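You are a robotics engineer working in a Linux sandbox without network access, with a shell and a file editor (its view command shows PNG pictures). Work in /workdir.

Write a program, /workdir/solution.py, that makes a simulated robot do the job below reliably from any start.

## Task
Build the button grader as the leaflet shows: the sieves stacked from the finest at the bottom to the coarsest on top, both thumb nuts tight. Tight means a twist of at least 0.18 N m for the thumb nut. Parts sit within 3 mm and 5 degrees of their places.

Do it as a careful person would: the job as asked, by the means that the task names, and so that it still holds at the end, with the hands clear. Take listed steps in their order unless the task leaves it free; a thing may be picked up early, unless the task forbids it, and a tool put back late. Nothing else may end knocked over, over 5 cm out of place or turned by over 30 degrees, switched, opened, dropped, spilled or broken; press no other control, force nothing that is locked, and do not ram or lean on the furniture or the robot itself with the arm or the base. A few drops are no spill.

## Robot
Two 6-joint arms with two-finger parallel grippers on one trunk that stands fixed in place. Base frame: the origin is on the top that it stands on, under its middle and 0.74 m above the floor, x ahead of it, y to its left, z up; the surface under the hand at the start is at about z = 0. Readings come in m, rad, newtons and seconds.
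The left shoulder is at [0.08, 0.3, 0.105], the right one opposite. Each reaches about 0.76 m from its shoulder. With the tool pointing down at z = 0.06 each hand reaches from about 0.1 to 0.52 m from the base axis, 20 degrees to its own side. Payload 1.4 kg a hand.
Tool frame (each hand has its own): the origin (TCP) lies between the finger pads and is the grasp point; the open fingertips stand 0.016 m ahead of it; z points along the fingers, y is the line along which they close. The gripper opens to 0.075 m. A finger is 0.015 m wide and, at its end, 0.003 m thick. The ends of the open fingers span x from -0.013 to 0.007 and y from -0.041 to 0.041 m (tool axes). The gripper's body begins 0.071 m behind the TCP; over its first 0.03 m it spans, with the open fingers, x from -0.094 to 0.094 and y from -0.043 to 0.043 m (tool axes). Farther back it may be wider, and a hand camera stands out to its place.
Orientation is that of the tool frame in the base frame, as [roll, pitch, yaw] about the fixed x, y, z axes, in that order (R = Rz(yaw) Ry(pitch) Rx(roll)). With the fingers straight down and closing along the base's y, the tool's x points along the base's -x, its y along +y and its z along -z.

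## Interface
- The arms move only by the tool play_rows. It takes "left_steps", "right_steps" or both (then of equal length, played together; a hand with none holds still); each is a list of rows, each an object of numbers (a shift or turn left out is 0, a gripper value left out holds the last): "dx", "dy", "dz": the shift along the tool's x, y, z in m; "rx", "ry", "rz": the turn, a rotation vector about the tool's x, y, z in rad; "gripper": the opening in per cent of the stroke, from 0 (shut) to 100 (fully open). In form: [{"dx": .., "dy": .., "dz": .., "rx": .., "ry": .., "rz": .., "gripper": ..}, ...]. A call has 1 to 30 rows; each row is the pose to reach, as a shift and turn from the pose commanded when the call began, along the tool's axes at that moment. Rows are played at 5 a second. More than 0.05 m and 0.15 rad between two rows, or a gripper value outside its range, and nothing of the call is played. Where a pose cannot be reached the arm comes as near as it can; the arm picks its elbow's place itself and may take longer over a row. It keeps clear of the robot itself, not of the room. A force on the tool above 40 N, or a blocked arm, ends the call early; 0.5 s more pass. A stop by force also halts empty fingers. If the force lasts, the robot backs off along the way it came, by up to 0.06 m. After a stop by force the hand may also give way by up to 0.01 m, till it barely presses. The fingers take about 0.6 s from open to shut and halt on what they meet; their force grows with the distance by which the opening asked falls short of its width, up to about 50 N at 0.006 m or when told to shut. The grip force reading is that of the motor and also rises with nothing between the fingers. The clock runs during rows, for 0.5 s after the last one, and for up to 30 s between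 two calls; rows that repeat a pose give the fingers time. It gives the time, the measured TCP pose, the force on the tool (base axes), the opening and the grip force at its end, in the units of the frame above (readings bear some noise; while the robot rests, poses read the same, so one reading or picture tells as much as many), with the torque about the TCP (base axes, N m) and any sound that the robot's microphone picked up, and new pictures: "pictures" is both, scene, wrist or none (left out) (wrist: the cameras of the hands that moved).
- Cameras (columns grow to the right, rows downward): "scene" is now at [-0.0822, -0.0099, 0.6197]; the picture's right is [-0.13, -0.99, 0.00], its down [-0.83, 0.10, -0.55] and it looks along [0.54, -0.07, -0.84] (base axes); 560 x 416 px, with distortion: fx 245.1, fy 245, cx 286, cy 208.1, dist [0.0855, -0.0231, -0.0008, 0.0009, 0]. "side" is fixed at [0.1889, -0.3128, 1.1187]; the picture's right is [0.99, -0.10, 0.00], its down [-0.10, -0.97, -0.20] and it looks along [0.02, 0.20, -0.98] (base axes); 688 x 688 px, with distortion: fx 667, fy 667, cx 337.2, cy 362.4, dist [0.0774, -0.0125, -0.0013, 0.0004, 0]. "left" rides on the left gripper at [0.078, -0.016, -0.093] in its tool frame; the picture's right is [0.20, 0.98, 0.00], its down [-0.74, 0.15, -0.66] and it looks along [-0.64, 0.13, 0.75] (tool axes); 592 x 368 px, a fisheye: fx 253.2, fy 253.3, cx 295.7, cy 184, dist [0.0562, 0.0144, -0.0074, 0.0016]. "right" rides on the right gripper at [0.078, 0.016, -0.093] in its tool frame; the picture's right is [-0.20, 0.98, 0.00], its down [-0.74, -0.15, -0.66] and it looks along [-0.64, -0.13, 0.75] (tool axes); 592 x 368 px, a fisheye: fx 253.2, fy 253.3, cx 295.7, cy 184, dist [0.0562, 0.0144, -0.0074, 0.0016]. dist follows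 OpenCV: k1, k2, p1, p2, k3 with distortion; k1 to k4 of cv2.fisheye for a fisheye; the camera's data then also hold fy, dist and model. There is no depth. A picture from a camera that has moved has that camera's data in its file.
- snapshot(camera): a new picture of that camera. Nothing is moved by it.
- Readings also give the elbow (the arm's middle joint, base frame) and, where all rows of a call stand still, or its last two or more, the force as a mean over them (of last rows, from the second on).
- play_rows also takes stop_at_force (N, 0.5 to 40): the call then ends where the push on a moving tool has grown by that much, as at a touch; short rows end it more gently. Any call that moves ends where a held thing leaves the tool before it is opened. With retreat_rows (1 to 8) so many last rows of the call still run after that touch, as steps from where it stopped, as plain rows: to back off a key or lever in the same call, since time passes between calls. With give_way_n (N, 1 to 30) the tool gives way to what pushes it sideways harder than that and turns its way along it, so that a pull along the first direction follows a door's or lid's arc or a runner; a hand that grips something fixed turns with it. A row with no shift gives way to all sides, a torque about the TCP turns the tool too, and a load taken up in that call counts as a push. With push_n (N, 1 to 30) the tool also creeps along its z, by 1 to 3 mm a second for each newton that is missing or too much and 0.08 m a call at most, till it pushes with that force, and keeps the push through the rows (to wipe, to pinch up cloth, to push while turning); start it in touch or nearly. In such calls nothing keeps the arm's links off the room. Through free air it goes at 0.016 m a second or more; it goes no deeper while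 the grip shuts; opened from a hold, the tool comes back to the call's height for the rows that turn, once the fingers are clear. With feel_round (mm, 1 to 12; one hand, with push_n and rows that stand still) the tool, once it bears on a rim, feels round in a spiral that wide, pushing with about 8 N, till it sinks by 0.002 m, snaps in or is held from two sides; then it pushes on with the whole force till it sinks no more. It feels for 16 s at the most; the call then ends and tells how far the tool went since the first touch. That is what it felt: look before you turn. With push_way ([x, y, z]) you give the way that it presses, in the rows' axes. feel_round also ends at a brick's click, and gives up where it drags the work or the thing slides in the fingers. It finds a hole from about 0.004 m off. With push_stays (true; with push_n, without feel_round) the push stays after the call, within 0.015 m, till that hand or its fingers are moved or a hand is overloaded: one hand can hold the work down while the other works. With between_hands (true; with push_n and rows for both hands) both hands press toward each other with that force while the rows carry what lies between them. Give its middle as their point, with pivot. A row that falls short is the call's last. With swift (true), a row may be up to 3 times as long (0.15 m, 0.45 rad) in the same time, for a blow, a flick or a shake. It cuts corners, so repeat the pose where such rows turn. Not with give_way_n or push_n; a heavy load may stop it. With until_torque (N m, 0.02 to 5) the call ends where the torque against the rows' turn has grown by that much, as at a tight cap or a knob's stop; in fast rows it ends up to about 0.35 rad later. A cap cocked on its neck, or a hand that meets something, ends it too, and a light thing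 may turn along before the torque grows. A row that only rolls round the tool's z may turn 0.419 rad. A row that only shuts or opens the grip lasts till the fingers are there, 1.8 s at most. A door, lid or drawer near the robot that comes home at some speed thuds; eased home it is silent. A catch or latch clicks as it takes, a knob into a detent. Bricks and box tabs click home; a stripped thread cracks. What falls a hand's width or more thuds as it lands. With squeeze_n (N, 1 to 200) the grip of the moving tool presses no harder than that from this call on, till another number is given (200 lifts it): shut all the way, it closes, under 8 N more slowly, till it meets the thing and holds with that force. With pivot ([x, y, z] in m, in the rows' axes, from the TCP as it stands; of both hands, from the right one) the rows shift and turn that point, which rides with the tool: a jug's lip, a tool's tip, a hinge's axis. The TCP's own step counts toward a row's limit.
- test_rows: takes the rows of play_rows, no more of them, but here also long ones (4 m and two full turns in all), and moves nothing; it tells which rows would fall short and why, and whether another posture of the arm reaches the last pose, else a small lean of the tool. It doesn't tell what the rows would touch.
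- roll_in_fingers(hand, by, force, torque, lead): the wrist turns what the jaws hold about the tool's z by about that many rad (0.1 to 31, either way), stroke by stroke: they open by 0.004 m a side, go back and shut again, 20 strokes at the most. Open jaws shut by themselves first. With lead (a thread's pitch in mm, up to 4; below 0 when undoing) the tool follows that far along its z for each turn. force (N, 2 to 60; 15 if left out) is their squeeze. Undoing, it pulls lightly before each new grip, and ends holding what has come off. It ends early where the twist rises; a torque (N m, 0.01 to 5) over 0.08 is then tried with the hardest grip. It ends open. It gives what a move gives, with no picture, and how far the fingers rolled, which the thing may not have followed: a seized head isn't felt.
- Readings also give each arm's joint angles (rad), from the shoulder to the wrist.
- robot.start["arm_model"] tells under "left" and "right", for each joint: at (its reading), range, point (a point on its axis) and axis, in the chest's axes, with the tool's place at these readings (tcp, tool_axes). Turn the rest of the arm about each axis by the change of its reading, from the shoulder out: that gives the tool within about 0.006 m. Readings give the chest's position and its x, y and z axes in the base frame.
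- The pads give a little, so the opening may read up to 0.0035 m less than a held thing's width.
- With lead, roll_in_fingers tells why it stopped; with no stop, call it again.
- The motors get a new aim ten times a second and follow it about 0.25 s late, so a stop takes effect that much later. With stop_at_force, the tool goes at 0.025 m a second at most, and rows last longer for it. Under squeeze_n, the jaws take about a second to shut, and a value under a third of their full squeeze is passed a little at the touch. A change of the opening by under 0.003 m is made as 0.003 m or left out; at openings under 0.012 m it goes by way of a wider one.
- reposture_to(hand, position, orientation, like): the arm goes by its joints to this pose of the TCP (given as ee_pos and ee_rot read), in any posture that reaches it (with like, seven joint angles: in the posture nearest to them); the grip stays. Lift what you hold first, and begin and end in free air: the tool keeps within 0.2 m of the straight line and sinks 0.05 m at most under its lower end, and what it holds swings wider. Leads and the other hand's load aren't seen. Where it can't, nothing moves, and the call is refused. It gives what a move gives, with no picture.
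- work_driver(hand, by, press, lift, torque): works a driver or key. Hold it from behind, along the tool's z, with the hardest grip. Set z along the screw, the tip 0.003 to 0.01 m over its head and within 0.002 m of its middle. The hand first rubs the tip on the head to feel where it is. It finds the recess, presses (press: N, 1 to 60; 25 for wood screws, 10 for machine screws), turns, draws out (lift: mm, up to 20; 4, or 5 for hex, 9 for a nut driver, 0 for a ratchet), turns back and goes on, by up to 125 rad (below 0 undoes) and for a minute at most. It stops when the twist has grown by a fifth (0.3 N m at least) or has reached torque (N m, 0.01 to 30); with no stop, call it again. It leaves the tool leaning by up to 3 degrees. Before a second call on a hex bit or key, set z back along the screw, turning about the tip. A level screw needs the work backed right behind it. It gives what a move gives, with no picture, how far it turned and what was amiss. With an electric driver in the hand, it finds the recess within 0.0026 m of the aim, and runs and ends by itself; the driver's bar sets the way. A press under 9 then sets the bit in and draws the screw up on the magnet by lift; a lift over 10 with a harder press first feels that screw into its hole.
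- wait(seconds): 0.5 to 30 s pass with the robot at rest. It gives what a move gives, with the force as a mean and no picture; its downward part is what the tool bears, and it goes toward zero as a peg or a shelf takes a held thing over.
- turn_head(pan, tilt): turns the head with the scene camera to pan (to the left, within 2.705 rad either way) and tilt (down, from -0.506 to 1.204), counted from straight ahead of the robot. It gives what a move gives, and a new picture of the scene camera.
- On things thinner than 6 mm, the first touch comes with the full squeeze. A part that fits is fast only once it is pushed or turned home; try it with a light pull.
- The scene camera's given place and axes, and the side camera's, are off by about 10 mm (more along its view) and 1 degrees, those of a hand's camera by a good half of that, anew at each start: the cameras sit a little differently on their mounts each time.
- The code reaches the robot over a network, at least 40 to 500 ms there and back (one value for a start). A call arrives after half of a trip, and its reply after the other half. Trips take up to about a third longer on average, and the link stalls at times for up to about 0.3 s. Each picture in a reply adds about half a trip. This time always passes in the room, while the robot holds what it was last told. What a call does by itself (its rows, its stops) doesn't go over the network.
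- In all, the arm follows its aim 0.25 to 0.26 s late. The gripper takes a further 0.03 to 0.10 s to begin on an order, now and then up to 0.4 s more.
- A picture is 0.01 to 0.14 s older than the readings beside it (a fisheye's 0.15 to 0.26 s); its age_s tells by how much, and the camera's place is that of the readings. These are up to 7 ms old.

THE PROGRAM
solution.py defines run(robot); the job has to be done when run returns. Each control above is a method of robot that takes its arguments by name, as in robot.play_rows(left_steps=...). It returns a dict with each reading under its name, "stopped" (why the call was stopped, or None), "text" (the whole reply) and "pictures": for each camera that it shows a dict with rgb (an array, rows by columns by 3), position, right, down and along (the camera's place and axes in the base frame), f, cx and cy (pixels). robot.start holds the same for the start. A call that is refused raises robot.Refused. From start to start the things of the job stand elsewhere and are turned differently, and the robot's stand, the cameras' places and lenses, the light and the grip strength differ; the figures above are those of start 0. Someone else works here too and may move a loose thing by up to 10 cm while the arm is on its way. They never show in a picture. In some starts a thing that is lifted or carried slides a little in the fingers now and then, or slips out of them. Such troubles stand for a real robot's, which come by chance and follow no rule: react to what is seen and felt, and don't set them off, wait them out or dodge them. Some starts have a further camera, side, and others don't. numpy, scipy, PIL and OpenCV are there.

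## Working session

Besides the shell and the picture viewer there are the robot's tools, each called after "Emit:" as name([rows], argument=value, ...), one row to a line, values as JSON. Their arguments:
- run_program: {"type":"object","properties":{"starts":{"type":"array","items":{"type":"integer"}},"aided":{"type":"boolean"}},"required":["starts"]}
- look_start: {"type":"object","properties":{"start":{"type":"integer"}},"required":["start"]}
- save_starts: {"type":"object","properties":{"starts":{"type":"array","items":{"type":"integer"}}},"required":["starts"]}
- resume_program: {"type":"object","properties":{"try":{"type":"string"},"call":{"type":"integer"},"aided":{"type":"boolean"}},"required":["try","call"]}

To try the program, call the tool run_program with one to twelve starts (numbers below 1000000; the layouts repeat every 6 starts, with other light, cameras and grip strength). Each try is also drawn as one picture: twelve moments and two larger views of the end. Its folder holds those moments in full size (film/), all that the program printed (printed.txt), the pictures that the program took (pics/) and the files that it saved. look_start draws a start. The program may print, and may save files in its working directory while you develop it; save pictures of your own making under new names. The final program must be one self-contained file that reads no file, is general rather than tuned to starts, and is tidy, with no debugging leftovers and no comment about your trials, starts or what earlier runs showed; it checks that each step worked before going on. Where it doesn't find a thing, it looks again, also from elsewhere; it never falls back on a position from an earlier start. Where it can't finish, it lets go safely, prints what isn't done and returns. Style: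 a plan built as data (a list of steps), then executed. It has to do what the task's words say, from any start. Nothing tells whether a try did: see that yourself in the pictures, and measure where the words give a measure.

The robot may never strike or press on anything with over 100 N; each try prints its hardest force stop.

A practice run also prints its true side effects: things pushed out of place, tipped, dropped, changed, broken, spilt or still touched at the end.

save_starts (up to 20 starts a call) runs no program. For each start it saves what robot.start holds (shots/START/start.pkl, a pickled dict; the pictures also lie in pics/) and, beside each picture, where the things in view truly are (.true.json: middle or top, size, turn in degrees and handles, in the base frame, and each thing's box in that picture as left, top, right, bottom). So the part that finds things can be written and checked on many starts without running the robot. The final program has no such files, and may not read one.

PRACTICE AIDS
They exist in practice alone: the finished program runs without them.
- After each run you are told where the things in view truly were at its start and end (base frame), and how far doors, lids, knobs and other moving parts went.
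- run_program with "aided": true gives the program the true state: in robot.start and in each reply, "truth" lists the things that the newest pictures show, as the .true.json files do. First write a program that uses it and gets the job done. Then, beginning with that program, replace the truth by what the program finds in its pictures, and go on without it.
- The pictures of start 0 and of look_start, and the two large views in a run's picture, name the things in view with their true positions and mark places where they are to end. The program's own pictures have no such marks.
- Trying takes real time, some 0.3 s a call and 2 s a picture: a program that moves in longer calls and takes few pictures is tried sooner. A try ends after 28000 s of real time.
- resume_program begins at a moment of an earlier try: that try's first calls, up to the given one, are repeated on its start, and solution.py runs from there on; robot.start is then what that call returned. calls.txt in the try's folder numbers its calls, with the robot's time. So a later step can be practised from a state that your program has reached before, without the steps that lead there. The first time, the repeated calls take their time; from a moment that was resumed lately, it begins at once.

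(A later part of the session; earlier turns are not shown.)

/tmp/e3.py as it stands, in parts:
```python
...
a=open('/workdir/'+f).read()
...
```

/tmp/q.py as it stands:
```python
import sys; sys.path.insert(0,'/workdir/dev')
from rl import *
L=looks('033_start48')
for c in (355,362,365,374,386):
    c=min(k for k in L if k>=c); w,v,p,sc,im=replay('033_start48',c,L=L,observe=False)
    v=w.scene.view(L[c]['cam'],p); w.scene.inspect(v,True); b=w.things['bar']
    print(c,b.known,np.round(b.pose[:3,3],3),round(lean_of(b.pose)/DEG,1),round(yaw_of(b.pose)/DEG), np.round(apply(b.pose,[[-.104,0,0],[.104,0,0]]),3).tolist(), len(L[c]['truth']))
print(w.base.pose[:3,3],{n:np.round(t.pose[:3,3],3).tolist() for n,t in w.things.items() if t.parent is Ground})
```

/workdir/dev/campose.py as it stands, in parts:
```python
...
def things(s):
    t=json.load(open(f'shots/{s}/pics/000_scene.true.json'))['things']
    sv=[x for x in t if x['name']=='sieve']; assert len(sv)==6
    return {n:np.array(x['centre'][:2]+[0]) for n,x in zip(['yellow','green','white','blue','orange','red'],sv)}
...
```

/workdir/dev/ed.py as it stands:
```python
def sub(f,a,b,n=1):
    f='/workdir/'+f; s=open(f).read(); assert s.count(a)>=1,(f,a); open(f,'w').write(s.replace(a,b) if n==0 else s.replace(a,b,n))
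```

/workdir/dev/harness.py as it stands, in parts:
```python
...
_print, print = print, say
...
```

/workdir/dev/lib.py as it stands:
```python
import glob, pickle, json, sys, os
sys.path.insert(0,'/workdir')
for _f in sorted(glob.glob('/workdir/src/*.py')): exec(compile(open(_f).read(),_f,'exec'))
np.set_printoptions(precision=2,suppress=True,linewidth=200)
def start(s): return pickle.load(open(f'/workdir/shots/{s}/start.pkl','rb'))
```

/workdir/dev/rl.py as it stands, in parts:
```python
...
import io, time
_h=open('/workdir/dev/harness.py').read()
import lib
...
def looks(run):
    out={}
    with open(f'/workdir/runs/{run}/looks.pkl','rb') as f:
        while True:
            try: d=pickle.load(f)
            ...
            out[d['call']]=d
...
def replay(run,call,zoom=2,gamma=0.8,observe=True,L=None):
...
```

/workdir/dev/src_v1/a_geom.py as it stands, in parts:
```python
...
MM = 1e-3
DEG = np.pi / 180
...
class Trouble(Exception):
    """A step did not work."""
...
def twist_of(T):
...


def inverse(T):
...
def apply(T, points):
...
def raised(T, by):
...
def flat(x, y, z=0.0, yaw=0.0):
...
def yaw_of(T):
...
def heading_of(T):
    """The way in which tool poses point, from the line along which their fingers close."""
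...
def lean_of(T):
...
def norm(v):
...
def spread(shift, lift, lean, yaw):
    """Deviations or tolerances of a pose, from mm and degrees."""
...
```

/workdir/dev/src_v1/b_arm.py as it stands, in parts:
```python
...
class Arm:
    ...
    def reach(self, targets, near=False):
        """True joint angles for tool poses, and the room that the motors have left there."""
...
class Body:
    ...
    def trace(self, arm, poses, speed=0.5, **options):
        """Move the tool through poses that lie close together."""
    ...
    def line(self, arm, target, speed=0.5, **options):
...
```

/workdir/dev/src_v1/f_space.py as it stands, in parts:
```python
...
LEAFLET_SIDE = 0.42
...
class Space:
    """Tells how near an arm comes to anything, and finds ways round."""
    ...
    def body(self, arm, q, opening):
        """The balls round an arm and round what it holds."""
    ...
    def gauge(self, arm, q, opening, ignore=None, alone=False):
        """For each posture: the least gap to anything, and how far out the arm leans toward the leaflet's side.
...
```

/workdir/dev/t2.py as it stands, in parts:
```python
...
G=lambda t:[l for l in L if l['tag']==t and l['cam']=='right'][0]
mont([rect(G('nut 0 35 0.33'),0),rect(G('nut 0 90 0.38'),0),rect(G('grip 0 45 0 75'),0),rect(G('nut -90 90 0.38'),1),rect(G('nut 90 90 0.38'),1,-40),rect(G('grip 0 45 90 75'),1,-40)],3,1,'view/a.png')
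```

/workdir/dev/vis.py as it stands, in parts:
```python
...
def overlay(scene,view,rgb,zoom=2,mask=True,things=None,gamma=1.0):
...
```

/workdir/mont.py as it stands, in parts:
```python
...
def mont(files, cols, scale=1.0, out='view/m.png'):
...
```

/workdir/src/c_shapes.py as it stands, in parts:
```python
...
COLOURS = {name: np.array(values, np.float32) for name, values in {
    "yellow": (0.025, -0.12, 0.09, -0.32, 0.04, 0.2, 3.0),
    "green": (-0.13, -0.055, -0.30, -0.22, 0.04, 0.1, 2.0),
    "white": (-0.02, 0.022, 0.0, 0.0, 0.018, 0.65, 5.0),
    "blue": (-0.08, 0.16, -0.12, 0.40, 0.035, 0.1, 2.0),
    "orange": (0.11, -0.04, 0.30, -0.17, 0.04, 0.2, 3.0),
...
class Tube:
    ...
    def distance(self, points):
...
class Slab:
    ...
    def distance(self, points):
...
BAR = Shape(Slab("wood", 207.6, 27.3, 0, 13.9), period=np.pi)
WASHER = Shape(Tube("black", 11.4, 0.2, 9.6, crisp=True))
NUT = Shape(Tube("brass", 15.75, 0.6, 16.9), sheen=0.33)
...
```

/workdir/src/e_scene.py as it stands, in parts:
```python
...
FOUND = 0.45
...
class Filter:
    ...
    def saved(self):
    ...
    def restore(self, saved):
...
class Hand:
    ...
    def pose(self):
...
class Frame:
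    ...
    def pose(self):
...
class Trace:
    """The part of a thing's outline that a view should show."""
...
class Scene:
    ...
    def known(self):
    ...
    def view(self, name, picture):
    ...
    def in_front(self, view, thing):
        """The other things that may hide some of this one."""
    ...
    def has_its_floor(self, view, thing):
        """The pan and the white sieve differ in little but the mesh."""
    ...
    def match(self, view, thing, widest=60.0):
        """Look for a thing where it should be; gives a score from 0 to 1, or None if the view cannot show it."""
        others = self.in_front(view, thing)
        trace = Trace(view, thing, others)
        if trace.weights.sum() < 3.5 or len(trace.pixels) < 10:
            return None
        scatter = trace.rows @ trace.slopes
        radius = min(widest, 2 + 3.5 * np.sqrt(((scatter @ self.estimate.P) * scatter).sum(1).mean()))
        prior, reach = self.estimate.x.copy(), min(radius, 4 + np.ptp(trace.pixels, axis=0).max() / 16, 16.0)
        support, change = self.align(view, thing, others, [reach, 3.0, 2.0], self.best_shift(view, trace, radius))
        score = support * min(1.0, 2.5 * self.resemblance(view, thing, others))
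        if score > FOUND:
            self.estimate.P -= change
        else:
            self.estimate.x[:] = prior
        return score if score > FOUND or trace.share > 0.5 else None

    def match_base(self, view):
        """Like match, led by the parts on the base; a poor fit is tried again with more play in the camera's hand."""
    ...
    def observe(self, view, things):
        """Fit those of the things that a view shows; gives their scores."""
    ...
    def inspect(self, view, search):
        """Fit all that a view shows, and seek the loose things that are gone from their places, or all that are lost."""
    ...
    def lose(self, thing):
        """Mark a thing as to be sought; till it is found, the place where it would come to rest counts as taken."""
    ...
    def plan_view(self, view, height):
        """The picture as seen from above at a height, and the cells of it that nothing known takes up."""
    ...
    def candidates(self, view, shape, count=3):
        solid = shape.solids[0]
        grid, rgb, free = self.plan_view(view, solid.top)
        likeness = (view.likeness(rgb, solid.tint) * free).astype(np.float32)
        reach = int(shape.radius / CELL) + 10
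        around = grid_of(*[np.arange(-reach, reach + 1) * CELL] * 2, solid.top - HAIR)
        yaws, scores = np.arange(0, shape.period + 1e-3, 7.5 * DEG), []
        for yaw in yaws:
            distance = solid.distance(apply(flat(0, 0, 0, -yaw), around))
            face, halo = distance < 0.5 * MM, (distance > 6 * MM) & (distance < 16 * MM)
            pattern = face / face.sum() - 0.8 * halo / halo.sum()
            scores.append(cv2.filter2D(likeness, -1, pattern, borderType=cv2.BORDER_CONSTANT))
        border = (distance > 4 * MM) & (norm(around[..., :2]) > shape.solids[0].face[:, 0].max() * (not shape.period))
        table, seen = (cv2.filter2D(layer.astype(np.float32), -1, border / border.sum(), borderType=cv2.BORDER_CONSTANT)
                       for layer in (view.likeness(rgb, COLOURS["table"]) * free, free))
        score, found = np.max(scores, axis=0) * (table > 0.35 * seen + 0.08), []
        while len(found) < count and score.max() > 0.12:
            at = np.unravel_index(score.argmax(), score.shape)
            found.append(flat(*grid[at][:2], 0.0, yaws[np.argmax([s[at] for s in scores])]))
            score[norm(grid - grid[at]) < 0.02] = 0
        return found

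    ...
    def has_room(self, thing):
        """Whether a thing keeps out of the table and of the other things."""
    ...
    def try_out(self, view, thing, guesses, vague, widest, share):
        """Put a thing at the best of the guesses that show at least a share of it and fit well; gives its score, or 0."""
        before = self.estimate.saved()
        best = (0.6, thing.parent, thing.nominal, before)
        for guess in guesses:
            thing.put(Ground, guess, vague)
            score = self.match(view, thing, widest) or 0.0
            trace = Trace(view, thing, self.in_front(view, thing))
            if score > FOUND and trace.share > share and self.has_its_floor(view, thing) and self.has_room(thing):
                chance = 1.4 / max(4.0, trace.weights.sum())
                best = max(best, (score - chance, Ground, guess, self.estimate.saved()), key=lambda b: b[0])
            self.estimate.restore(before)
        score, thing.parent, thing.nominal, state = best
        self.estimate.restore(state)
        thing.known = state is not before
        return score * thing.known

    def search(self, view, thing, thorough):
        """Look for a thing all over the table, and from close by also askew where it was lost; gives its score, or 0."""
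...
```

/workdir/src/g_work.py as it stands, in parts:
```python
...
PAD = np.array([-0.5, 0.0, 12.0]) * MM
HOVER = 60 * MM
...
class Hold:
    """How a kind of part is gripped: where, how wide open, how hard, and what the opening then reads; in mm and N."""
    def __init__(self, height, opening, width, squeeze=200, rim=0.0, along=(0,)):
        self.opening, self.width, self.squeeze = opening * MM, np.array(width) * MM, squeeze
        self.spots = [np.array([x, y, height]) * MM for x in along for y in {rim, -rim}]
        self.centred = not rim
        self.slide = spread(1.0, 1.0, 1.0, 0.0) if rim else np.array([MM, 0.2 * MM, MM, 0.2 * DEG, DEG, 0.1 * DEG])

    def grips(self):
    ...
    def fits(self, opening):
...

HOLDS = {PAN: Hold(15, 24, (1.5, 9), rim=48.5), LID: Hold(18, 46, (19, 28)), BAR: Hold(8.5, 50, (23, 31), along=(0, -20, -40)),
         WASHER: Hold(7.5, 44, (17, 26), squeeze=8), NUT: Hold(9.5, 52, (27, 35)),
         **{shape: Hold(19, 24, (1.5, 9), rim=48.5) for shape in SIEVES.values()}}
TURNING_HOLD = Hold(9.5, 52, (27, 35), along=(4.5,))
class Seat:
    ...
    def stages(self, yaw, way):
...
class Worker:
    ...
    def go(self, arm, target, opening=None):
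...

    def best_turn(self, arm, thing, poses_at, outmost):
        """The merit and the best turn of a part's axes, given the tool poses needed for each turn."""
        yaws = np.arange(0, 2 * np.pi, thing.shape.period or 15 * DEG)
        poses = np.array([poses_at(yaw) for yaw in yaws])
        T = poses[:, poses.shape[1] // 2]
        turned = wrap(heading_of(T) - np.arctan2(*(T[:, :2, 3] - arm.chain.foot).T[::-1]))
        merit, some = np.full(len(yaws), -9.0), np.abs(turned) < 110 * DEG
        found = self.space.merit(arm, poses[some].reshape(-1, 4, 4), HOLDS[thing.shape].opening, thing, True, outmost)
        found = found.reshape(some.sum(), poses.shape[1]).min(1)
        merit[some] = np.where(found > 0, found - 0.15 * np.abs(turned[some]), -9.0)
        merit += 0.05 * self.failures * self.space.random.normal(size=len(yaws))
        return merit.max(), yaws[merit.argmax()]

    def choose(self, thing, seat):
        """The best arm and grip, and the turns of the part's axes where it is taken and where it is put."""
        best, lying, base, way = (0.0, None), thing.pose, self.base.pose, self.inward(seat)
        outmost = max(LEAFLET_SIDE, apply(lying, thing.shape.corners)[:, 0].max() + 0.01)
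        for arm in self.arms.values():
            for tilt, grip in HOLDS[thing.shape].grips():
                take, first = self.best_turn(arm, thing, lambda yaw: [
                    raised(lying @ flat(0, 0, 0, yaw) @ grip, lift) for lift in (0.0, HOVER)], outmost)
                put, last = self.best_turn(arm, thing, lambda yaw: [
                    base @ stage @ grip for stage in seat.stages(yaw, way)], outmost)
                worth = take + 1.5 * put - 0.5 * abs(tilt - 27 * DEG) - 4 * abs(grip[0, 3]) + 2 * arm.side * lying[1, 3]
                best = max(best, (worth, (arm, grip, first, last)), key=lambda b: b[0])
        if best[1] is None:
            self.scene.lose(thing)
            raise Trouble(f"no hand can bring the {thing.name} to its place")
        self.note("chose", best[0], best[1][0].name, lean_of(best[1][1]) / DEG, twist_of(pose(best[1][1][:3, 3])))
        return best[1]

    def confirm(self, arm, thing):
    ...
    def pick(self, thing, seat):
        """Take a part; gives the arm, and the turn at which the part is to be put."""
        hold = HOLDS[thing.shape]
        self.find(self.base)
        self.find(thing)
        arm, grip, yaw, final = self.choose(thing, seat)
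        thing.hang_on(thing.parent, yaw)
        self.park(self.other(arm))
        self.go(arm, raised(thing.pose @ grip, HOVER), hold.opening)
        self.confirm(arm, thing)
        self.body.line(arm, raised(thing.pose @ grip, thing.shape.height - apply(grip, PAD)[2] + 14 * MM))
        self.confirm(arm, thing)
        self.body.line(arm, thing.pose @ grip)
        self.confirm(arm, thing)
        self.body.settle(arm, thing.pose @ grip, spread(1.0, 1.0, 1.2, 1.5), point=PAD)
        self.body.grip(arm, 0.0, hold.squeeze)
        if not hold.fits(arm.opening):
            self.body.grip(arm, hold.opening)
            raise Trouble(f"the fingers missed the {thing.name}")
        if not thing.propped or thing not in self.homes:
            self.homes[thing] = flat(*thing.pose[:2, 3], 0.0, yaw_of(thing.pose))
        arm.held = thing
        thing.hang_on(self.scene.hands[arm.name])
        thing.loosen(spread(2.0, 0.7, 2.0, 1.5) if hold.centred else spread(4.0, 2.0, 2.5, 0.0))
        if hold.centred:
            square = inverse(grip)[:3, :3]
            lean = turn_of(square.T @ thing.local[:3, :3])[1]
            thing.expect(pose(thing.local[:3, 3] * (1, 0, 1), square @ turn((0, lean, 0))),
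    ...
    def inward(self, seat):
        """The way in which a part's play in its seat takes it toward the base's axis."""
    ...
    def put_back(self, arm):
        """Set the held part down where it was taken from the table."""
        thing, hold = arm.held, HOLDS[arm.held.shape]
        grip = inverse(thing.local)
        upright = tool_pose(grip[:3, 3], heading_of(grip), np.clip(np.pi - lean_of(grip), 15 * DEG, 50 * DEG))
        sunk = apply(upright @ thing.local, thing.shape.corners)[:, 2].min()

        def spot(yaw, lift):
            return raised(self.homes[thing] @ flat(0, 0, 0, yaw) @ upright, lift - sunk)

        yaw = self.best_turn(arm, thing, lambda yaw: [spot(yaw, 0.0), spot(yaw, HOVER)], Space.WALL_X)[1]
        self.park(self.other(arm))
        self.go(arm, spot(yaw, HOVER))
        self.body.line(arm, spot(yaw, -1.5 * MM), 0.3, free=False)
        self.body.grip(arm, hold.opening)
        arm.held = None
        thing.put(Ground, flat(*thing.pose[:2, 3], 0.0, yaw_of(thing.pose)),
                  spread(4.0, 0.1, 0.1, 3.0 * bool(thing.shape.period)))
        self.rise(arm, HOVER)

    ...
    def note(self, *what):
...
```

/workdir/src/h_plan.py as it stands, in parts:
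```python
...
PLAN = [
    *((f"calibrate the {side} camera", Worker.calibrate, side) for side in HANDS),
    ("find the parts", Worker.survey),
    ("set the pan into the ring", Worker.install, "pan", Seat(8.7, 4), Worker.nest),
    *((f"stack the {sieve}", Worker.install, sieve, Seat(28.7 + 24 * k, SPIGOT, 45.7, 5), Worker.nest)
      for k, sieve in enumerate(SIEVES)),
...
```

```bash
cd /workdir && cat > /tmp/g.py <<'EOF'
import sys; sys.path.insert(0,'/workdir/dev')
from rl import *
import lib, time
L=looks('033_start48')
w,v,p,sc,im=replay('033_start48',355,L=L,observe=False)
v=w.scene.view(L[355]['cam'],p); w.scene.inspect(v,True); thing=b=w.things['bar']
self=w
lying=thing.pose
print(lying[:3,3]*1000, w.base.pose[:3,3]*1000)
for x in (0,-40,-70,-90):
  H=Hold(8.5,50,(23,31),along=(x,))
  for arm in self.arms.values():
    for yaw in (0,np.pi):
      row=[]
      for tilt, grip in H.grips():
        P=np.array([raised(lying @ flat(0, 0, 0, yaw) @ grip, lift) for lift in (0.0, HOVER)])
        q,room=arm.reach(P)
        gap,lean=self.space.gauge(arm,q,H.opening,thing,True)
        row.append(f'{room.min()/DEG:+.0f}/{gap.min()*1000:+.0f}')
      print(x,arm.name,round(heading_of(P[0])/DEG),*row)
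EOF
python3 /tmp/g.py
```

```text
[362.9 -51.9   0.0] [270.2 -57.4   0.1]
0 left 91 -57/-12 -57/-12 -57/-11 -57/-11 -57/-15 -57/-14 -57/-9 -57/-7
0 left -89 +19/-8 +27/-7 +34/-8 +40/-8 +47/-8 +54/-8 +55/-8 +51/-8
0 right 91 +26/-8 +30/-7 +34/-7 +38/-8 +43/-8 +47/-8 +48/-8 +43/-8
0 right -89 -11/-8 -13/-7 -57/-8 -57/-8 -57/-7 -57/-5 -57/-2 -57/-56
-40 left 91 -57/-17 -57/-10 -57/-9 -57/-10 -57/-11 -57/-12 -57/-14 -57/-15
-40 left -89 +24/-8 +30/-7 +36/-8 +41/-7 +47/-5 +53/-2 +53/-1 +48/-1
-40 right 91 +26/-8 +30/-8 +33/-7 +36/-8 +40/-7 +43/-5 +45/-2 +40/-2
-40 right -89 -15/-8 -57/-7 -57/-5 -57/-4 -57/-56 -57/-48 -57/-55 -57/-39
-70 left 91 -57/-12 -57/-14 -57/-14 -57/-14 -57/-15 -57/-15 -57/-17 -57/-24
-70 left -89 +26/-7 +31/-4 +36/-1 +41/-0 +47/-1 +52/-1 +51/-1 +46/-1
-70 right 91 +26/-8 +29/-7 +32/-4 +34/-1 +37/-1 +39/-2 +41/-2 +38/-2
-70 right -89 -57/-6 -57/-4 -57/-17 -57/-11 -57/-52 -57/-39 -57/-42 -57/-42
-90 left 91 -57/-13 -57/-14 -57/-15 -57/-15 -57/-13 -57/-16 -57/-23 -57/-29
-90 left -89 +27/-0 +32/-0 +36/-0 +41/-0 +46/-1 +51/-1 +50/-1 +45/-1
-90 right 91 +26/-3 +29/-1 +31/-1 +33/-1 +35/-1 +36/-2 +38/-2 +38/-2
-90 right -89 -57/-3 -57/-4 -57/-9 -57/-30 -57/-38 -57/-41 -57/-41 -57/-39
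```

```bash
cd /workdir && cp -r src dev/src_bak9 && python3 - <<'EOF'
import sys; sys.path.insert(0,'dev')
from ed import sub
f='src/g_work.py'
sub(f,'''    def best_turn(self, arm, thing, poses_at, outmost):''','''    def best_turn(self, arm, thing, opening, poses_at, outmost):''')
sub(f,'''poses[some].reshape(-1, 4, 4), HOLDS[thing.shape].opening, thing, True, outmost)''','''poses[some].reshape(-1, 4, 4), opening, thing, True, outmost)''')
sub(f,'''    def choose(self, thing, seat):
        """The best arm and grip, and the turns of the part's axes where it is taken and where it is put."""
        best, lying, base, way = (0.0, None), thing.pose, self.base.pose, self.inward(seat)
        outmost = max(LEAFLET_SIDE, apply(lying, thing.shape.corners)[:, 0].max() + 0.01)
        for arm in self.arms.values():
            for tilt, grip in HOLDS[thing.shape].grips():
                take, first = self.best_turn(arm, thing, lambda yaw: [
                    raised(lying @ flat(0, 0, 0, yaw) @ grip, lift) for lift in (0.0, HOVER)], outmost)
                put, last = self.best_turn(arm, thing, lambda yaw: [
                    base @ stage @ grip for stage in seat.stages(yaw, way)], outmost)
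                worth = take + 1.5 * put - 0.5 * abs(tilt - 27 * DEG) - 4 * abs(grip[0, 3]) + 2 * arm.side * lying[1, 3]
                best = max(best, (worth, (arm, grip, first, last)), key=lambda b: b[0])
        if best[1] is None:
            self.scene.lose(thing)
            raise Trouble(f"no hand can bring the {thing.name} to its place")
        self.note("chose", best[0], best[1][0].name, lean_of(best[1][1]) / DEG, twist_of(pose(best[1][1][:3, 3])))
        return best[1]
''','''    def choose(self, thing, seat):
        """The best arm, grip and opening, and the turns of the part's axes where it is taken and where it is put."""
        best, hold, lying, base, way = (0.0, None), HOLDS[thing.shape], thing.pose, self.base.pose, self.inward(seat)
        outmost = max(LEAFLET_SIDE, apply(lying, thing.shape.corners)[:, 0].max() + 0.01)
        for opening in (hold.opening, hold.narrow):
            for arm, (tilt, grip) in itertools.product(self.arms.values(), hold.grips()):
                take, first = self.best_turn(arm, thing, opening, lambda yaw: [
                    raised(lying @ flat(0, 0, 0, yaw) @ grip, lift) for lift in (0.0, HOVER)], outmost)
                put, last = self.best_turn(arm, thing, hold.opening, lambda yaw: [
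                    base @ stage @ grip for stage in seat.stages(yaw, way)], outmost)
                worth = take + 1.5 * put - 0.5 * abs(tilt - 27 * DEG) - 4 * abs(grip[0, 3]) + 2 * arm.side * lying[1, 3]
                best = max(best, (worth, (arm, grip, opening, first, last)), key=lambda b: b[0])
            if best[1]:
                self.note("chose", best[0], best[1][0].name, lean_of(best[1][1]) / DEG, twist_of(pose(best[1][1][:3, 3])), opening * 1000)
                return best[1]
        self.scene.lose(thing)
        raise Trouble(f"no hand can bring the {thing.name} to its place")
''')
sub(f,'''        arm, grip, yaw, final = self.choose(thing, seat)''','''        arm, grip, opening, yaw, final = self.choose(thing, seat)''')
sub(f,'''        self.go(arm, raised(thing.pose @ grip, HOVER), hold.opening)''','''        self.go(arm, raised(thing.pose @ grip, HOVER), opening)''')
sub(f,'''        if not hold.fits(arm.opening):
            self.body.grip(arm, hold.opening)
            raise Trouble(f"the fingers missed the {thing.name}")
        if not thing.propped''','''        if not hold.fits(arm.opening):
            self.body.grip(arm, opening)
            raise Trouble(f"the fingers missed the {thing.name}")
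        if not thing.propped''')
sub(f,'''        yaw = self.best_turn(arm, thing, lambda yaw: [spot(yaw, 0.0), spot(yaw, HOVER)], Space.WALL_X)[1]''','''        yaw = self.best_turn(arm, thing, hold.narrow, lambda yaw: [spot(yaw, 0.0), spot(yaw, HOVER)], Space.WALL_X)[1]''')
sub(f,'''        self.body.line(arm, spot(yaw, -1.5 * MM), 0.3, free=False)
        self.body.grip(arm, hold.opening)''','''        self.body.line(arm, spot(yaw, -1.5 * MM), 0.3, free=False)
        self.body.grip(arm, hold.narrow)''')
sub(f,'''        self.opening, self.width, self.squeeze = opening * MM, np.array(width) * MM, squeeze
''','''        self.opening, self.width, self.squeeze = opening * MM, np.array(width) * MM, squeeze
        self.narrow = self.width[1] + 7 * MM
''')
sub(f,'''BAR: Hold(8.5, 50, (23, 31), along=(0, -20, -40)),
         WASHER: Hold(7.5, 44, (17, 26), squeeze=8), NUT: Hold(9.5, 52, (27, 35)),
''','''BAR: Hold(8.5, 50, (23, 31), along=(0, -20, -40, -70)),
         WASHER: Hold(7.5, 44, (17, 26), squeeze=8), NUT: Hold(9.5, 52, (27, 35)),
''')
EOF
cat > /tmp/g.py <<'EOF'
import sys; sys.path.insert(0,'/workdir/dev')
from rl import *
import lib, time
L=looks('033_start48')
w,v,p,sc,im=replay('033_start48',355,L=L,observe=False)
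v=w.scene.view(L[355]['cam'],p); w.scene.inspect(v,True); b=w.things['bar']
seat=PLAN[11][3]
b.known=True; keep=b.nominal.copy(), w.scene.estimate.saved()
t0=time.time()
try:
    arm,grip,o,f,l=w.choose(b,seat); print(arm.name,180-lean_of(grip)/DEG,grip[:3,3]*1000,o,time.time()-t0)
except Trouble as e: print(e,time.time()-t0)
# random landings round the base
rng=np.random.default_rng(0); res=[]
while len(res)<60:
    T=flat(*(w.base.pose[:2,3]+rng.uniform(-.2,.2,2)*(1,1.2)),0,rng.uniform(0,np.pi))
    b.put(Ground,T,np.zeros(6)); b.known=False
    pts=apply(T,np.vstack([s.creases[:,0] for s in BAR.solids]))
    gap=w.base.shape.distance(apply(inverse(w.base.pose),pts)).min()
    if gap<0.001 or norm(pts[:,:2]).min()<0.07 or pts[:,0].min()<0.0: continue
    b.known=True
    try:
        arm,grip,o,f,l=w.choose(b,seat); r=f'{arm.name} {180-lean_of(grip)/DEG:.0f} {apply(grip,PAD)[0]*1000:.0f} {o*1000:.0f}'
    except Trouble as e: r='NONE'
    res.append(r); print(np.round(T[:2,3],3).tolist(),round(yaw_of(T)/DEG),round(gap*1000),r)
EOF
python3 /tmp/g.py
```

```text
left 45.0 [-78.8   0.0  16.6] 0.038 2.1595983505249023
[0.444, 0.094] 0 30 left 40 -20 50
[0.413, -0.281] 131 36 right 40 0 50
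[0.141, 0.117] 97 38 right 40 0 50
[0.12, 0.024] 116 28 left 40 -20 50
[0.463, 0.032] 117 94 left 40 -20 50
[0.265, 0.13] 168 50 left 40 -20 50
[0.426, -0.188] 112 40 right 45 0 50
[0.104, 0.102] 142 11 left 40 -20 50
[0.166, 0.123] 11 67 left 40 0 50
[0.389, -0.187] 9 18 right 40 0 50
[0.15, 0.155] 66 80 left 40 -20 50
[0.246, 0.161] 90 7 left 40 -20 50
[0.45, -0.077] 136 32 left 40 -20 50
[0.443, -0.242] 131 30 right 45 0 50
[0.441, 0.167] 3 98 left 40 0 50
[0.416, 0.174] 172 119 left 40 -20 50
[0.13, 0.169] 160 72 left 40 0 50
[0.391, 0.146] 48 9 left 40 0 50
[0.086, 0.054] 111 70 left 40 -20 50
[0.425, -0.189] 22 44 right 40 0 50
[0.454, -0.12] 99 90 left 40 0 50
[0.308, 0.11] 26 3 right 45 0 50
[0.233, 0.139] 8 72 left 40 -20 50
[0.448, -0.237] 156 29 right 40 0 50
[0.094, -0.115] 77 76 left 40 -20 50
[0.266, 0.171] 140 43 left 40 0 50
[0.423, -0.052] 62 27 right 45 0 50
[0.468, -0.146] 33 47 right 45 0 50
[0.422, 0.093] 120 85 left 40 0 50
[0.454, 0.147] 135 140 left 40 -20 50
[0.415, -0.179] 25 34 right 40 0 50
[0.28, -0.255] 177 71 right 45 0 50
[0.299, -0.294] 139 51 right 45 0 50
[0.462, -0.014] 58 60 right 40 0 50
[0.361, -0.255] 71 40 right 40 0 50
[0.377, 0.142] 23 39 left 40 -20 50
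[0.143, 0.165] 144 44 left 40 -20 50
[0.332, 0.141] 12 58 left 40 0 50
[0.404, -0.114] 59 19 right 40 0 50
[0.468, 0.078] 87 116 left 40 -20 50
[0.239, 0.124] 16 49 left 40 -20 50
[0.354, 0.081] 144 24 left 40 -20 50
[0.199, 0.085] 41 18 left 40 0 50
[0.368, 0.111] 25 5 left 40 0 50
[0.352, 0.097] 177 33 left 40 0 50
[0.46, -0.056] 136 43 left 40 -20 50
[0.436, -0.069] 155 2 right 40 0 50
[0.1, -0.069] 77 69 left 40 -20 50
[0.444, 0.031] 148 28 left 40 0 50
[0.283, 0.093] 179 28 left 40 -70 50
[0.146, 0.117] 102 24 right 45 0 50
[0.264, 0.134] 15 53 left 40 -20 50
[0.448, -0.202] 92 95 right 45 0 50
[0.293, -0.292] 128 37 right 40 0 50
[0.1, -0.179] 103 95 NONE
[0.228, 0.179] 166 90 left 40 -20 50
[0.131, -0.014] 125 5 left 40 -20 50
[0.125, -0.147] 129 40 right 45 -20 50
[0.431, -0.133] 43 29 right 40 0 50
[0.399, -0.017] 86 43 left 40 -20 50
```

```bash
cd /workdir && cat > /tmp/g.py <<'EOF'
import sys; sys.path.insert(0,'/workdir/dev')
from rl import *
L=looks('033_start48'); ims=[]
for c in (362,374,386,355):
    w,v,p,sc,im=replay('033_start48',c,L=L,observe=False)
    v=w.scene.view(L[c]['cam'],p); w.scene.inspect(v,True); b=w.things['bar']
    ims.append(overlay(w.scene,v,p['rgb'],1.4))
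mont(ims,2,1,'view/a.png')
EOF
python3 /tmp/g.py
```

```text
(no output)
```

View /workdir/view/a.png

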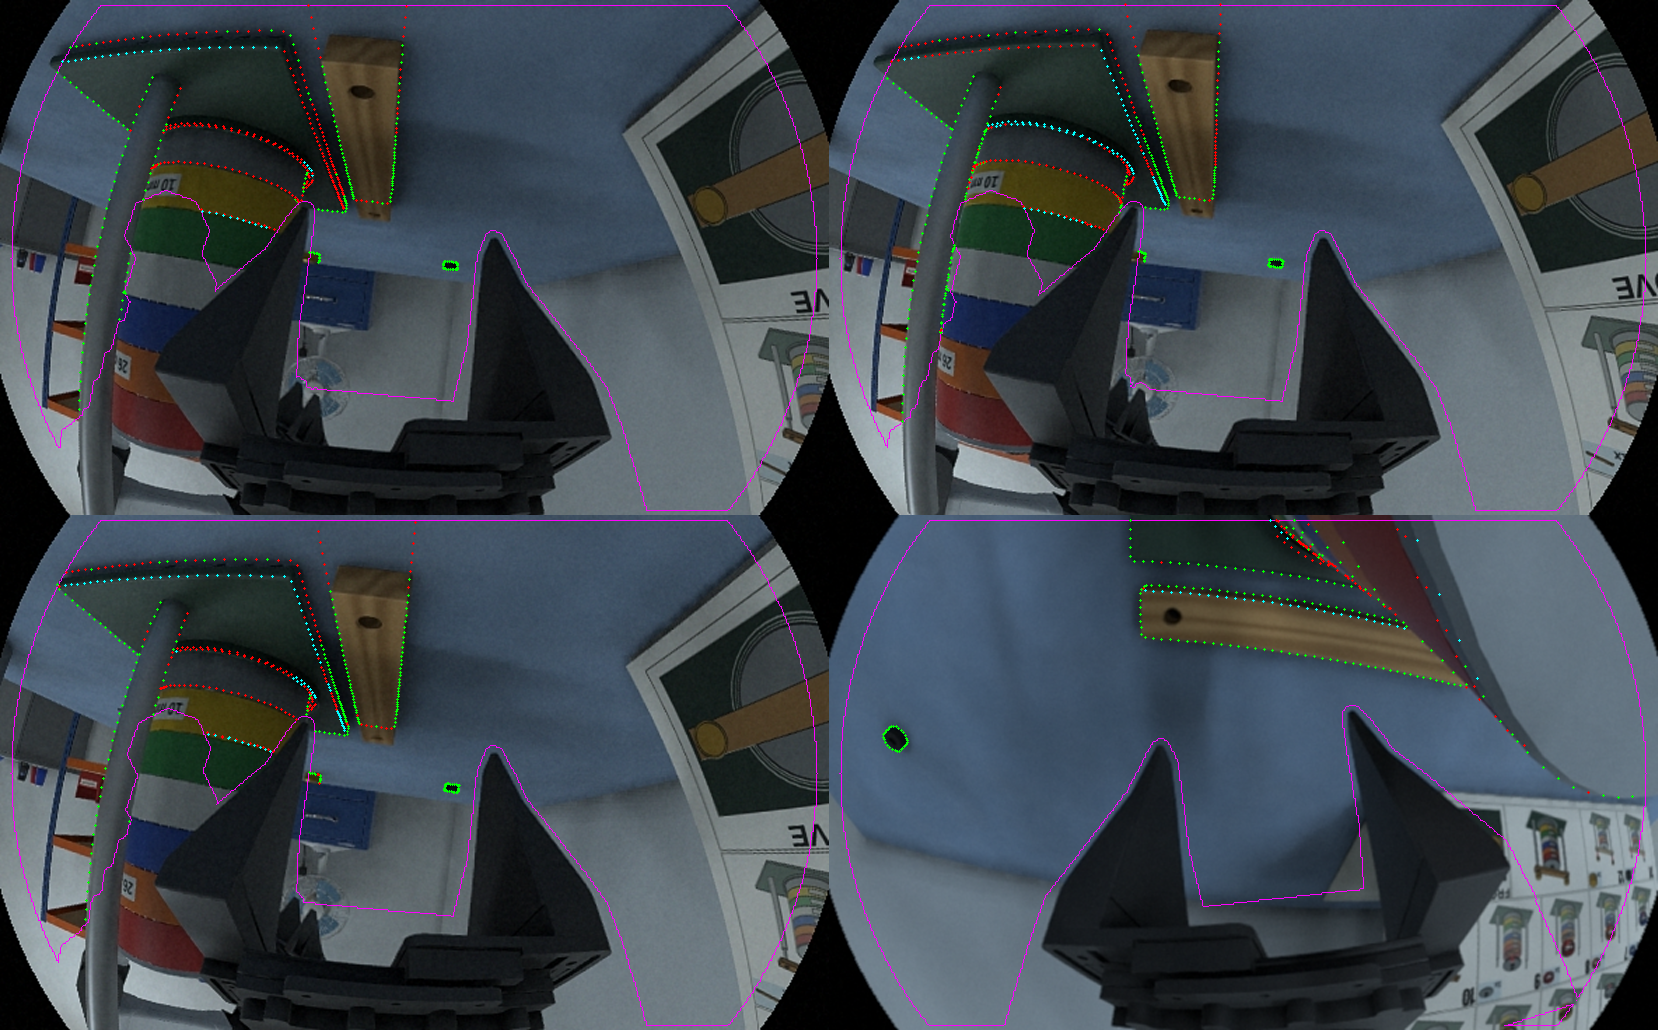

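```bash
cd /workdir && python3 dev/t3.py > /tmp/t3_before.txt 2>&1; python3 - <<'EOF'
import sys; sys.path.insert(0,'dev')
from ed import sub
f='src/e_scene.py'
sub(f,'''        likeness = (view.likeness(rgb, solid.tint) * free).astype(np.float32)
''','''        bare = view.likeness(rgb, COLOURS["table"]) * free
        likeness = (view.likeness(rgb, solid.tint) * free - 0.25 * bare * (shape is BAR)).astype(np.float32)
''')
sub(f,'''                       for layer in (view.likeness(rgb, COLOURS["table"]) * free, free))''','''                       for layer in (bare, free))''')
EOF
python3 /tmp/q.py; python3 dev/t3.py > /tmp/t3_after.txt 2>&1; diff <(cut -d' ' -f1,3- /tmp/t3_before.txt | grep -o 'bar:[^ ]*' | tr '\n' ' ') <(cut -d' ' -f1,3- /tmp/t3_after.txt | grep -o 'bar:[^ ]*'| tr '\n' ' '); tail -3 /tmp/t3_after.txt
```

```text
355 True [ 0.4 -0.1  0.0] 0.0 91 [[0.364, -0.156, 0.0], [0.362, 0.052, -0.0]] 0
362 True [ 0.4 -0.0  0.0] 0.0 91 [[0.364, -0.152, 0.0], [0.362, 0.056, -0.0]] 0
365 True [ 0.4 -0.1 -0.0] 0.0 91 [[0.364, -0.157, -0.0], [0.361, 0.051, 0.0]] 0
374 True [ 0.4 -0.0  0.0] 0.0 91 [[0.364, -0.105, -0.0], [0.362, 0.103, 0.0]] 0
386 True [ 0.4 -0.0  0.0] 0.0 91 [[0.365, -0.144, 0.0], [0.362, 0.064, -0.0]] 0
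[ 0.3 -0.1  0.0] {'base': [0.27, -0.057, 0.0], 'bar': [0.364, -0.04, 0.0], 'left nut': [0.27, 0.393, -0.0], 'right nut': [0.236, -0.505, -0.0], 'left washer': [0.388, 0.391, 0.0], 'right washer': [0.484, -0.412, -0.0]}
1c1
< bar:5/93 bar:9/94 bar:17/91 bar:9/92 bar:11/84 bar:6/94 bar:13/91 bar:18/93 bar:8/91 bar:3/93 bar:15/82 bar:8/94 bar:15/93 bar:7/92 bar:10/91 bar:7/92 bar:19/83 bar:17/92 bar:8/92 bar:7/94 
\ No newline at end of file
---
> bar:4/93 bar:9/94 bar:18/91 bar:9/92 bar:10/84 bar:6/94 bar:14/91 bar:18/94 bar:8/91 bar:3/93 bar:15/82 bar:8/94 bar:15/93 bar:8/92 bar:12/91 bar:8/92 bar:19/83 bar:17/92 bar:9/92 bar:7/94 
\ No newline at end of file
17 6.3 [ 1.64 -1.16] bas:15/84 yel:0/88 gre:0/82 whi:0/96 blu:0/87 ora:0/88 red:0/78 bar:17/92 lid:9/95 pan:14/91 lef:24/65 rig:-- lef:24/69 rig:--
18 5.2 [ 0.08 -0.66] bas:8/86 yel:0/81 gre:-- whi:0/95 blu:0/82 ora:0/93 red:0/88 bar:9/92 lid:7/95 pan:6/88 lef:12/65 rig:-- lef:12/65 rig:--
19 6.6 [ 0.83 -1.14] bas:5/80 yel:0/91 gre:0/81 whi:0/95 blu:0/78 ora:0/88 red:0/92 bar:7/94 lid:9/92 pan:7/90 lef:3/81 rig:11/80 lef:4/68 rig:--
```

```bash
cd /workdir && cat > /tmp/g.py <<'EOF'
import sys; sys.path.insert(0,'/workdir/dev')
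from rl import *
L=looks('033_start48'); ims=[]
for c in (362,374,386):
    w,v,p,sc,im=replay('033_start48',c,L=L,observe=False)
    v=w.scene.view(L[c]['cam'],p); b=w.things['bar']; print(b.known,b.pose[:3,3]*1000)
    w.scene.observe(v,w.scene.known()); b.known=False
    for g in w.scene.candidates(v,BAR):
        sv=w.scene.estimate.saved()
        b.put(Ground,g,spread(25,.1,.1,6)); s=w.scene.match(v,b,8.0); tr=Trace(v,b,w.scene.in_front(v,b))
        print(c,g[:2,3]*1000,round(yaw_of(g)/DEG),s,b.pose[:3,3]*1000,tr.share); w.scene.estimate.restore(sv)
    grid,rgb,free=w.scene.plan_view(v,BAR.solids[0].top)
    lk=v.likeness(rgb,BAR.solids[0].tint)*free; bare=v.likeness(rgb,COLOURS['table'])*free
    im=np.dstack([lk*255,free*60,bare*255]).astype(np.uint8)[100:260,260:460]
    ims.append(cv2.resize(im,None,fx=2.5,fy=2.5,interpolation=0))
mont(ims,3,1,'view/a.png')
EOF
python3 /tmp/g.py
```

```text
False [362.9 -51.9   0.0]
362 [362.0 -40.0] 90 0.7501946311757635 [362.6 -48.4   0.0] 1.0
362 [362.0 -20.0] 90 0.7398570929634828 [362.6 -49.3   0.0] 1.0
362 [362.0   0.0] 90 0.68549685602009 [362.2 -28.9  -0.0] 0.9043478260869565
False [362.5 -52.7   0.0]
374 [364.0 -38.0] 90 0.7031357502493081 [363.6 -42.1   0.0] 1.0
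374 [364.0 -18.0] 90 0.6582742685335065 [363.2 -27.9   0.0] 0.8869565217391304
374 [364.0   2.0] 90 0.7671897465025064 [362.9  -1.0   0.0] 0.7327586206896551
False [362.5 -53.9   0.0]
386 [364.0 -38.0] 90 0.6707313051432303 [363.8 -42.7   0.0] 1.0
386 [364.0 -18.0] 90 0.673057641200222 [363.7 -40.2   0.0] 1.0
386 [364.0   2.0] 90 0.6568230980507326 [363.4 -19.4   0.0] 0.8869565217391304
```

View /workdir/view/a.png

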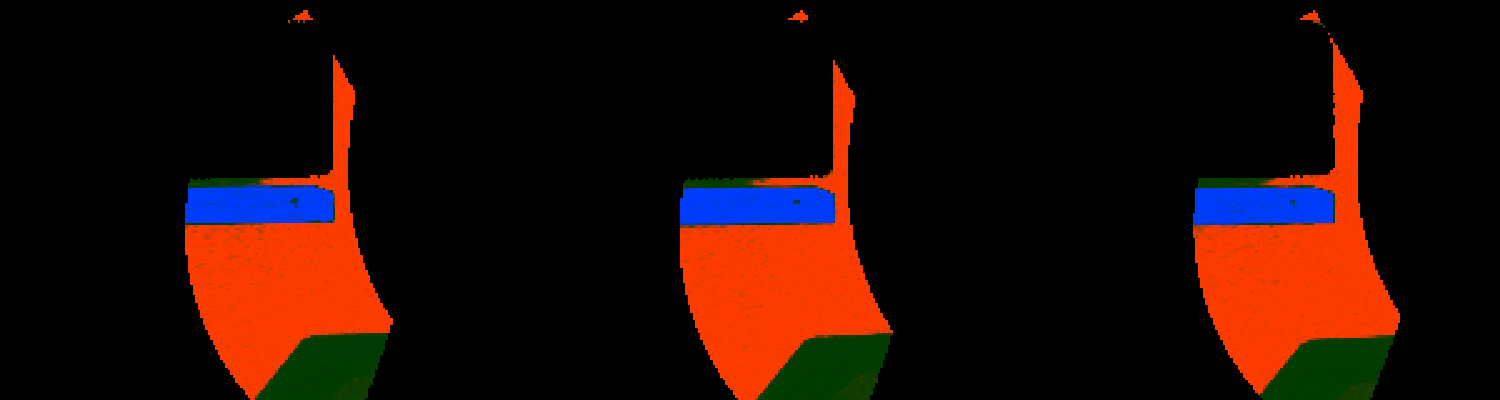

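```bash
cd /workdir && python3 - <<'EOF'
import sys; sys.path.insert(0,'dev')
from ed import sub
f='src/e_scene.py'
sub(f,'''        best = (0.6, thing.parent, thing.nominal, before)''','''        best = (0.0, thing.parent, thing.nominal, before)''')
sub(f,'''            if score > FOUND and trace.share > share and self.has_its_floor(view, thing) and self.has_room(thing):
                chance = 1.4 / max(4.0, trace.weights.sum())
                best = max(best, (score - chance, Ground, guess, self.estimate.saved()), key=lambda b: b[0])
''','''            score -= 1.4 / max(4.0, trace.weights.sum())
            if score > 0.6 and trace.share > share and self.has_its_floor(view, thing) and self.has_room(thing):
                best = max(best, (score + 0.4 * trace.share, Ground, guess, self.estimate.saved()), key=lambda b: b[0])
''')
sub(f,'''        return score * thing.known

    def search''','''        return score

    def search''')
EOF
python3 /tmp/q.py; python3 dev/t3.py > /tmp/t3_after.txt 2>&1; diff <(sed 's#/[0-9]*##g' /tmp/t3_before.txt | cut -d' ' -f1,3-) <(sed 's#/[0-9]*##g' /tmp/t3_after.txt| cut -d' ' -f1,3-)
```

```text
355 True [ 0.4 -0.1  0.0] 0.0 91 [[0.364, -0.156, 0.0], [0.362, 0.052, -0.0]] 0
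362 True [ 0.4 -0.0  0.0] 0.0 91 [[0.364, -0.152, 0.0], [0.362, 0.056, -0.0]] 0
365 True [ 0.4 -0.1 -0.0] 0.0 91 [[0.364, -0.157, -0.0], [0.361, 0.051, 0.0]] 0
374 True [ 0.4 -0.0  0.0] 0.0 91 [[0.365, -0.146, -0.0], [0.362, 0.062, 0.0]] 0
386 True [ 0.4 -0.0  0.0] 0.0 91 [[0.365, -0.144, 0.0], [0.362, 0.064, -0.0]] 0
[ 0.3 -0.1  0.0] {'base': [0.27, -0.057, 0.0], 'bar': [0.364, -0.04, 0.0], 'left nut': [0.27, 0.393, -0.0], 'right nut': [0.236, -0.505, -0.0], 'left washer': [0.388, 0.391, 0.0], 'right washer': [0.484, -0.412, -0.0]}
1c1
< 0 [ 0.41 -1.11] bas:6 yel:0 gre:-- whi:0 blu:0 ora:0 red:0 bar:5 lid:5 pan:9 lef:5 rig:-- lef:5 rig:--
---
> 0 [ 0.41 -1.11] bas:5 yel:0 gre:-- whi:0 blu:0 ora:0 red:0 bar:4 lid:5 pan:9 lef:3 rig:-- lef:3 rig:--
3c3
< 2 [ 0.7  -1.51] bas:18 yel:0 gre:-- whi:0 blu:0 ora:0 red:0 bar:17 lid:15 pan:16 lef:23 rig:-- lef:23 rig:--
---
> 2 [ 0.7  -1.51] bas:19 yel:0 gre:-- whi:0 blu:0 ora:0 red:0 bar:18 lid:15 pan:17 lef:23 rig:-- lef:24 rig:--
5c5
< 4 [-0.03 -0.91] bas:11 yel:0 gre:0 whi:0 blu:0 ora:-- red:0 bar:11 lid:12 pan:10 lef:16 rig:-- lef:15 rig:--
---
> 4 [-0.03 -0.91] bas:11 yel:0 gre:0 whi:0 blu:0 ora:-- red:0 bar:10 lid:12 pan:10 lef:17 rig:-- lef:15 rig:--
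7,9c7,9
< 6 [ 0.55 -0.16] bas:10 yel:0 gre:-- whi:0 blu:0 ora:0 red:0 bar:13 lid:16 pan:8 lef:4 rig:-- lef:7 rig:--
< 7 [ 1.   -1.28] bas:13 yel:0 gre:0 whi:0 blu:0 ora:0 red:0 bar:18 lid:21 pan:15 lef:14 rig:22 lef:18 rig:--
< 8 [-0.14  0.64] bas:7 yel:0 gre:-- whi:0 blu:0 ora:0 red:0 bar:8 lid:12 pan:7 lef:6 rig:-- lef:7 rig:--
---
> 6 [ 0.55 -0.16] bas:12 yel:0 gre:-- whi:0 blu:0 ora:0 red:0 bar:14 lid:18 pan:9 lef:6 rig:-- lef:8 rig:--
> 7 [ 1.   -1.28] bas:13 yel:0 gre:0 whi:0 blu:0 ora:0 red:0 bar:18 lid:21 pan:15 lef:14 rig:21 lef:18 rig:--
> 8 [-0.14  0.64] bas:8 yel:0 gre:-- whi:0 blu:0 ora:0 red:0 bar:8 lid:12 pan:7 lef:7 rig:-- lef:7 rig:--
11c11
< 10 [ 1.93 -2.21] bas:14 yel:0 gre:0 whi:0 blu:0 ora:-- red:0 bar:15 lid:19 pan:8 lef:20 rig:-- lef:19 rig:--
---
> 10 [ 1.93 -2.21] bas:13 yel:0 gre:0 whi:0 blu:0 ora:-- red:0 bar:15 lid:18 pan:7 lef:19 rig:-- lef:18 rig:--
13,16c13,16
< 12 [ 0.83 -0.74] bas:12 yel:0 gre:0 whi:0 blu:0 ora:0 red:0 bar:15 lid:12 pan:7 lef:-- rig:-- lef:22 rig:--
< 13 [0.42 0.28] bas:7 yel:0 gre:0 whi:0 blu:0 ora:0 red:0 bar:7 lid:6 pan:6 lef:7 rig:8 lef:9 rig:--
< 14 [ 0.78 -1.14] bas:10 yel:0 gre:0 whi:0 blu:0 ora:0 red:0 bar:10 lid:13 pan:12 lef:7 rig:-- lef:7 rig:--
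< 15 [ 0.19 -1.28] bas:7 yel:0 gre:0 whi:0 blu:0 ora:0 red:0 bar:7 lid:7 pan:6 lef:9 rig:-- lef:9 rig:--
---
> 12 [ 0.83 -0.74] bas:12 yel:0 gre:0 whi:0 blu:0 ora:0 red:0 bar:15 lid:13 pan:8 lef:-- rig:-- lef:22 rig:--
> 13 [0.42 0.28] bas:8 yel:0 gre:0 whi:0 blu:0 ora:0 red:0 bar:8 lid:6 pan:7 lef:8 rig:8 lef:9 rig:--
> 14 [ 0.78 -1.14] bas:12 yel:0 gre:0 whi:0 blu:0 ora:0 red:0 bar:12 lid:14 pan:13 lef:10 rig:-- lef:10 rig:--
> 15 [ 0.19 -1.28] bas:8 yel:0 gre:0 whi:0 blu:0 ora:0 red:0 bar:8 lid:8 pan:6 lef:9 rig:-- lef:9 rig:--
19c19
< 18 [ 0.08 -0.66] bas:7 yel:0 gre:-- whi:0 blu:0 ora:0 red:0 bar:8 lid:6 pan:6 lef:13 rig:-- lef:12 rig:--
---
> 18 [ 0.08 -0.66] bas:8 yel:0 gre:-- whi:0 blu:0 ora:0 red:0 bar:9 lid:7 pan:6 lef:12 rig:-- lef:12 rig:--
```

```bash
cd /workdir && python3 dev/st.py $(ls runs | grep '^033_')
```

```text
36 true -0.9,+0.0 -1.0,+0.0 -0.9,+0.1 -0.4,+0.0 +0.1,+0.0 +0.0,+0.0 -0.8,-0.4 -0.9,-0.4  max 1.0
   est  -0.5,-0.3 +0.5,+1.1 -0.6,+0.5 -0.1,-0.1 -0.3,-1.0 -0.1,-0.1 +0.6,+0.4 -0.1,-0.6
46 true -0.5,+0.3 -0.6,-0.4 -1.2,+0.0 -1.5,+0.6 -1.5,+0.6 -1.5,+0.6 -1.2,+0.6 -1.2,+0.6  max 1.7
   est  -0.4,+0.6 -1.3,+0.5 -0.4,-0.8 -1.5,+0.8 -1.0,+0.0 -1.3,-0.0 -0.9,+0.9 -0.1,+0.5
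49 true -0.0,-0.6 -0.0,-0.4 -0.1,+0.0 -0.0,+0.6 +0.8,+0.6 +1.0,+0.6 +1.4,+1.0 +1.4,+1.5  max 2.1
   est  +0.7,+0.9 +0.0,+0.4 -0.6,-0.7 -0.7,+0.9 -0.8,-0.1 -0.1,+0.4 -0.7,+0.2 +1.3,+1.5
50 true -1.0,+0.5 -1.0,+0.0 -1.0,+0.5 -1.0,+1.0 +0.0,+0.0 +0.0,+0.1 +1.0,+0.0 +1.0,+0.1  max 1.4
   est  -0.6,+0.0 -0.3,+0.9 -0.5,-0.5 -0.5,+0.9 -1.1,+0.0 -0.4,+0.4 -0.2,+0.9 +1.5,+0.1
51 true -0.5,+0.0 -1.4,+0.0 -0.6,-0.0 -1.5,+0.0 -0.5,-0.5 -0.5,+0.0 -0.2,+0.0 +0.2,+0.0  max 1.5
   est  +0.8,+1.7 -0.9,+0.2 -0.7,-0.4 -1.2,+0.3 -0.3,-0.5 -0.3,+0.2 -1.0,-0.2 +1.4,+0.3
52 true +0.0,+1.0 -0.4,+1.0 -1.0,+1.1 +0.0,+1.5 +0.5,+2.0 +1.0,+2.5 +1.0,+2.5 +1.0,+3.0  max 3.2
   est  -0.2,-0.0 -0.8,+1.3 -1.3,+0.7 -1.4,+0.5 -1.8,-0.7 -1.1,+0.1 -0.5,-0.3 +0.6,+2.7
53 true -0.9,+0.0 -1.0,+0.0 -1.9,-0.5 -1.3,+0.0 -0.9,+0.0 -0.3,+0.0 -0.3,+0.0 +0.7,+0.0  max 2.0
   est  +0.0,+0.4 +0.4,-0.2 -0.8,-0.3 -1.2,+1.0 -0.5,-0.5 -0.6,+0.9 -1.0,+0.2 +1.0,+0.8
54 true -0.7,+0.0 -0.7,+0.0 -0.7,+0.6 -0.7,+1.0 -0.7,+0.6 +0.3,+0.5 -0.7,+0.6 +0.3,+0.0  max 1.2
   est  -0.3,+0.8 -0.3,-0.3 +0.1,-0.3 -0.4,+0.9 -1.1,+0.1 +0.1,+0.2 -0.3,+0.3 +0.5,-0.4
55 true -0.6,+0.6 -0.6,+1.0 -0.6,+1.5 -1.2,+1.0 -1.0,+0.6 -0.6,+0.6 -0.2,+0.6 +0.4,+0.6  max 1.6
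   est  +0.9,+0.0 -0.1,+0.9 -0.4,+1.5 -1.1,+2.1 -1.0,+0.5 -0.7,+0.8 -1.2,+1.3 +0.8,+1.2
56 true -0.5,+1.0 -0.5,+1.5 -0.9,+1.6 -1.4,+1.6 -0.5,+1.0 -0.5,+1.6 +0.5,+1.6 +0.5,+1.6  max 2.1
   est  -0.3,-0.3 -0.3,+0.4 -0.7,+0.9 -1.0,+0.9 -0.3,-0.2 -1.6,+1.0 -1.6,+1.0 +0.6,+1.0
57 true -0.0,+0.0 -0.5,-0.4 -0.9,-1.0 -1.2,-1.0 -0.5,-0.4 -0.5,+0.0 -0.1,+0.0 +0.5,+0.6  max 1.6
   est  -0.5,+1.0 -1.0,+0.0 -0.8,-1.0 -1.1,-0.9 -1.8,-0.8 -1.9,-0.5 -1.3,-0.1 +0.7,+0.8
```

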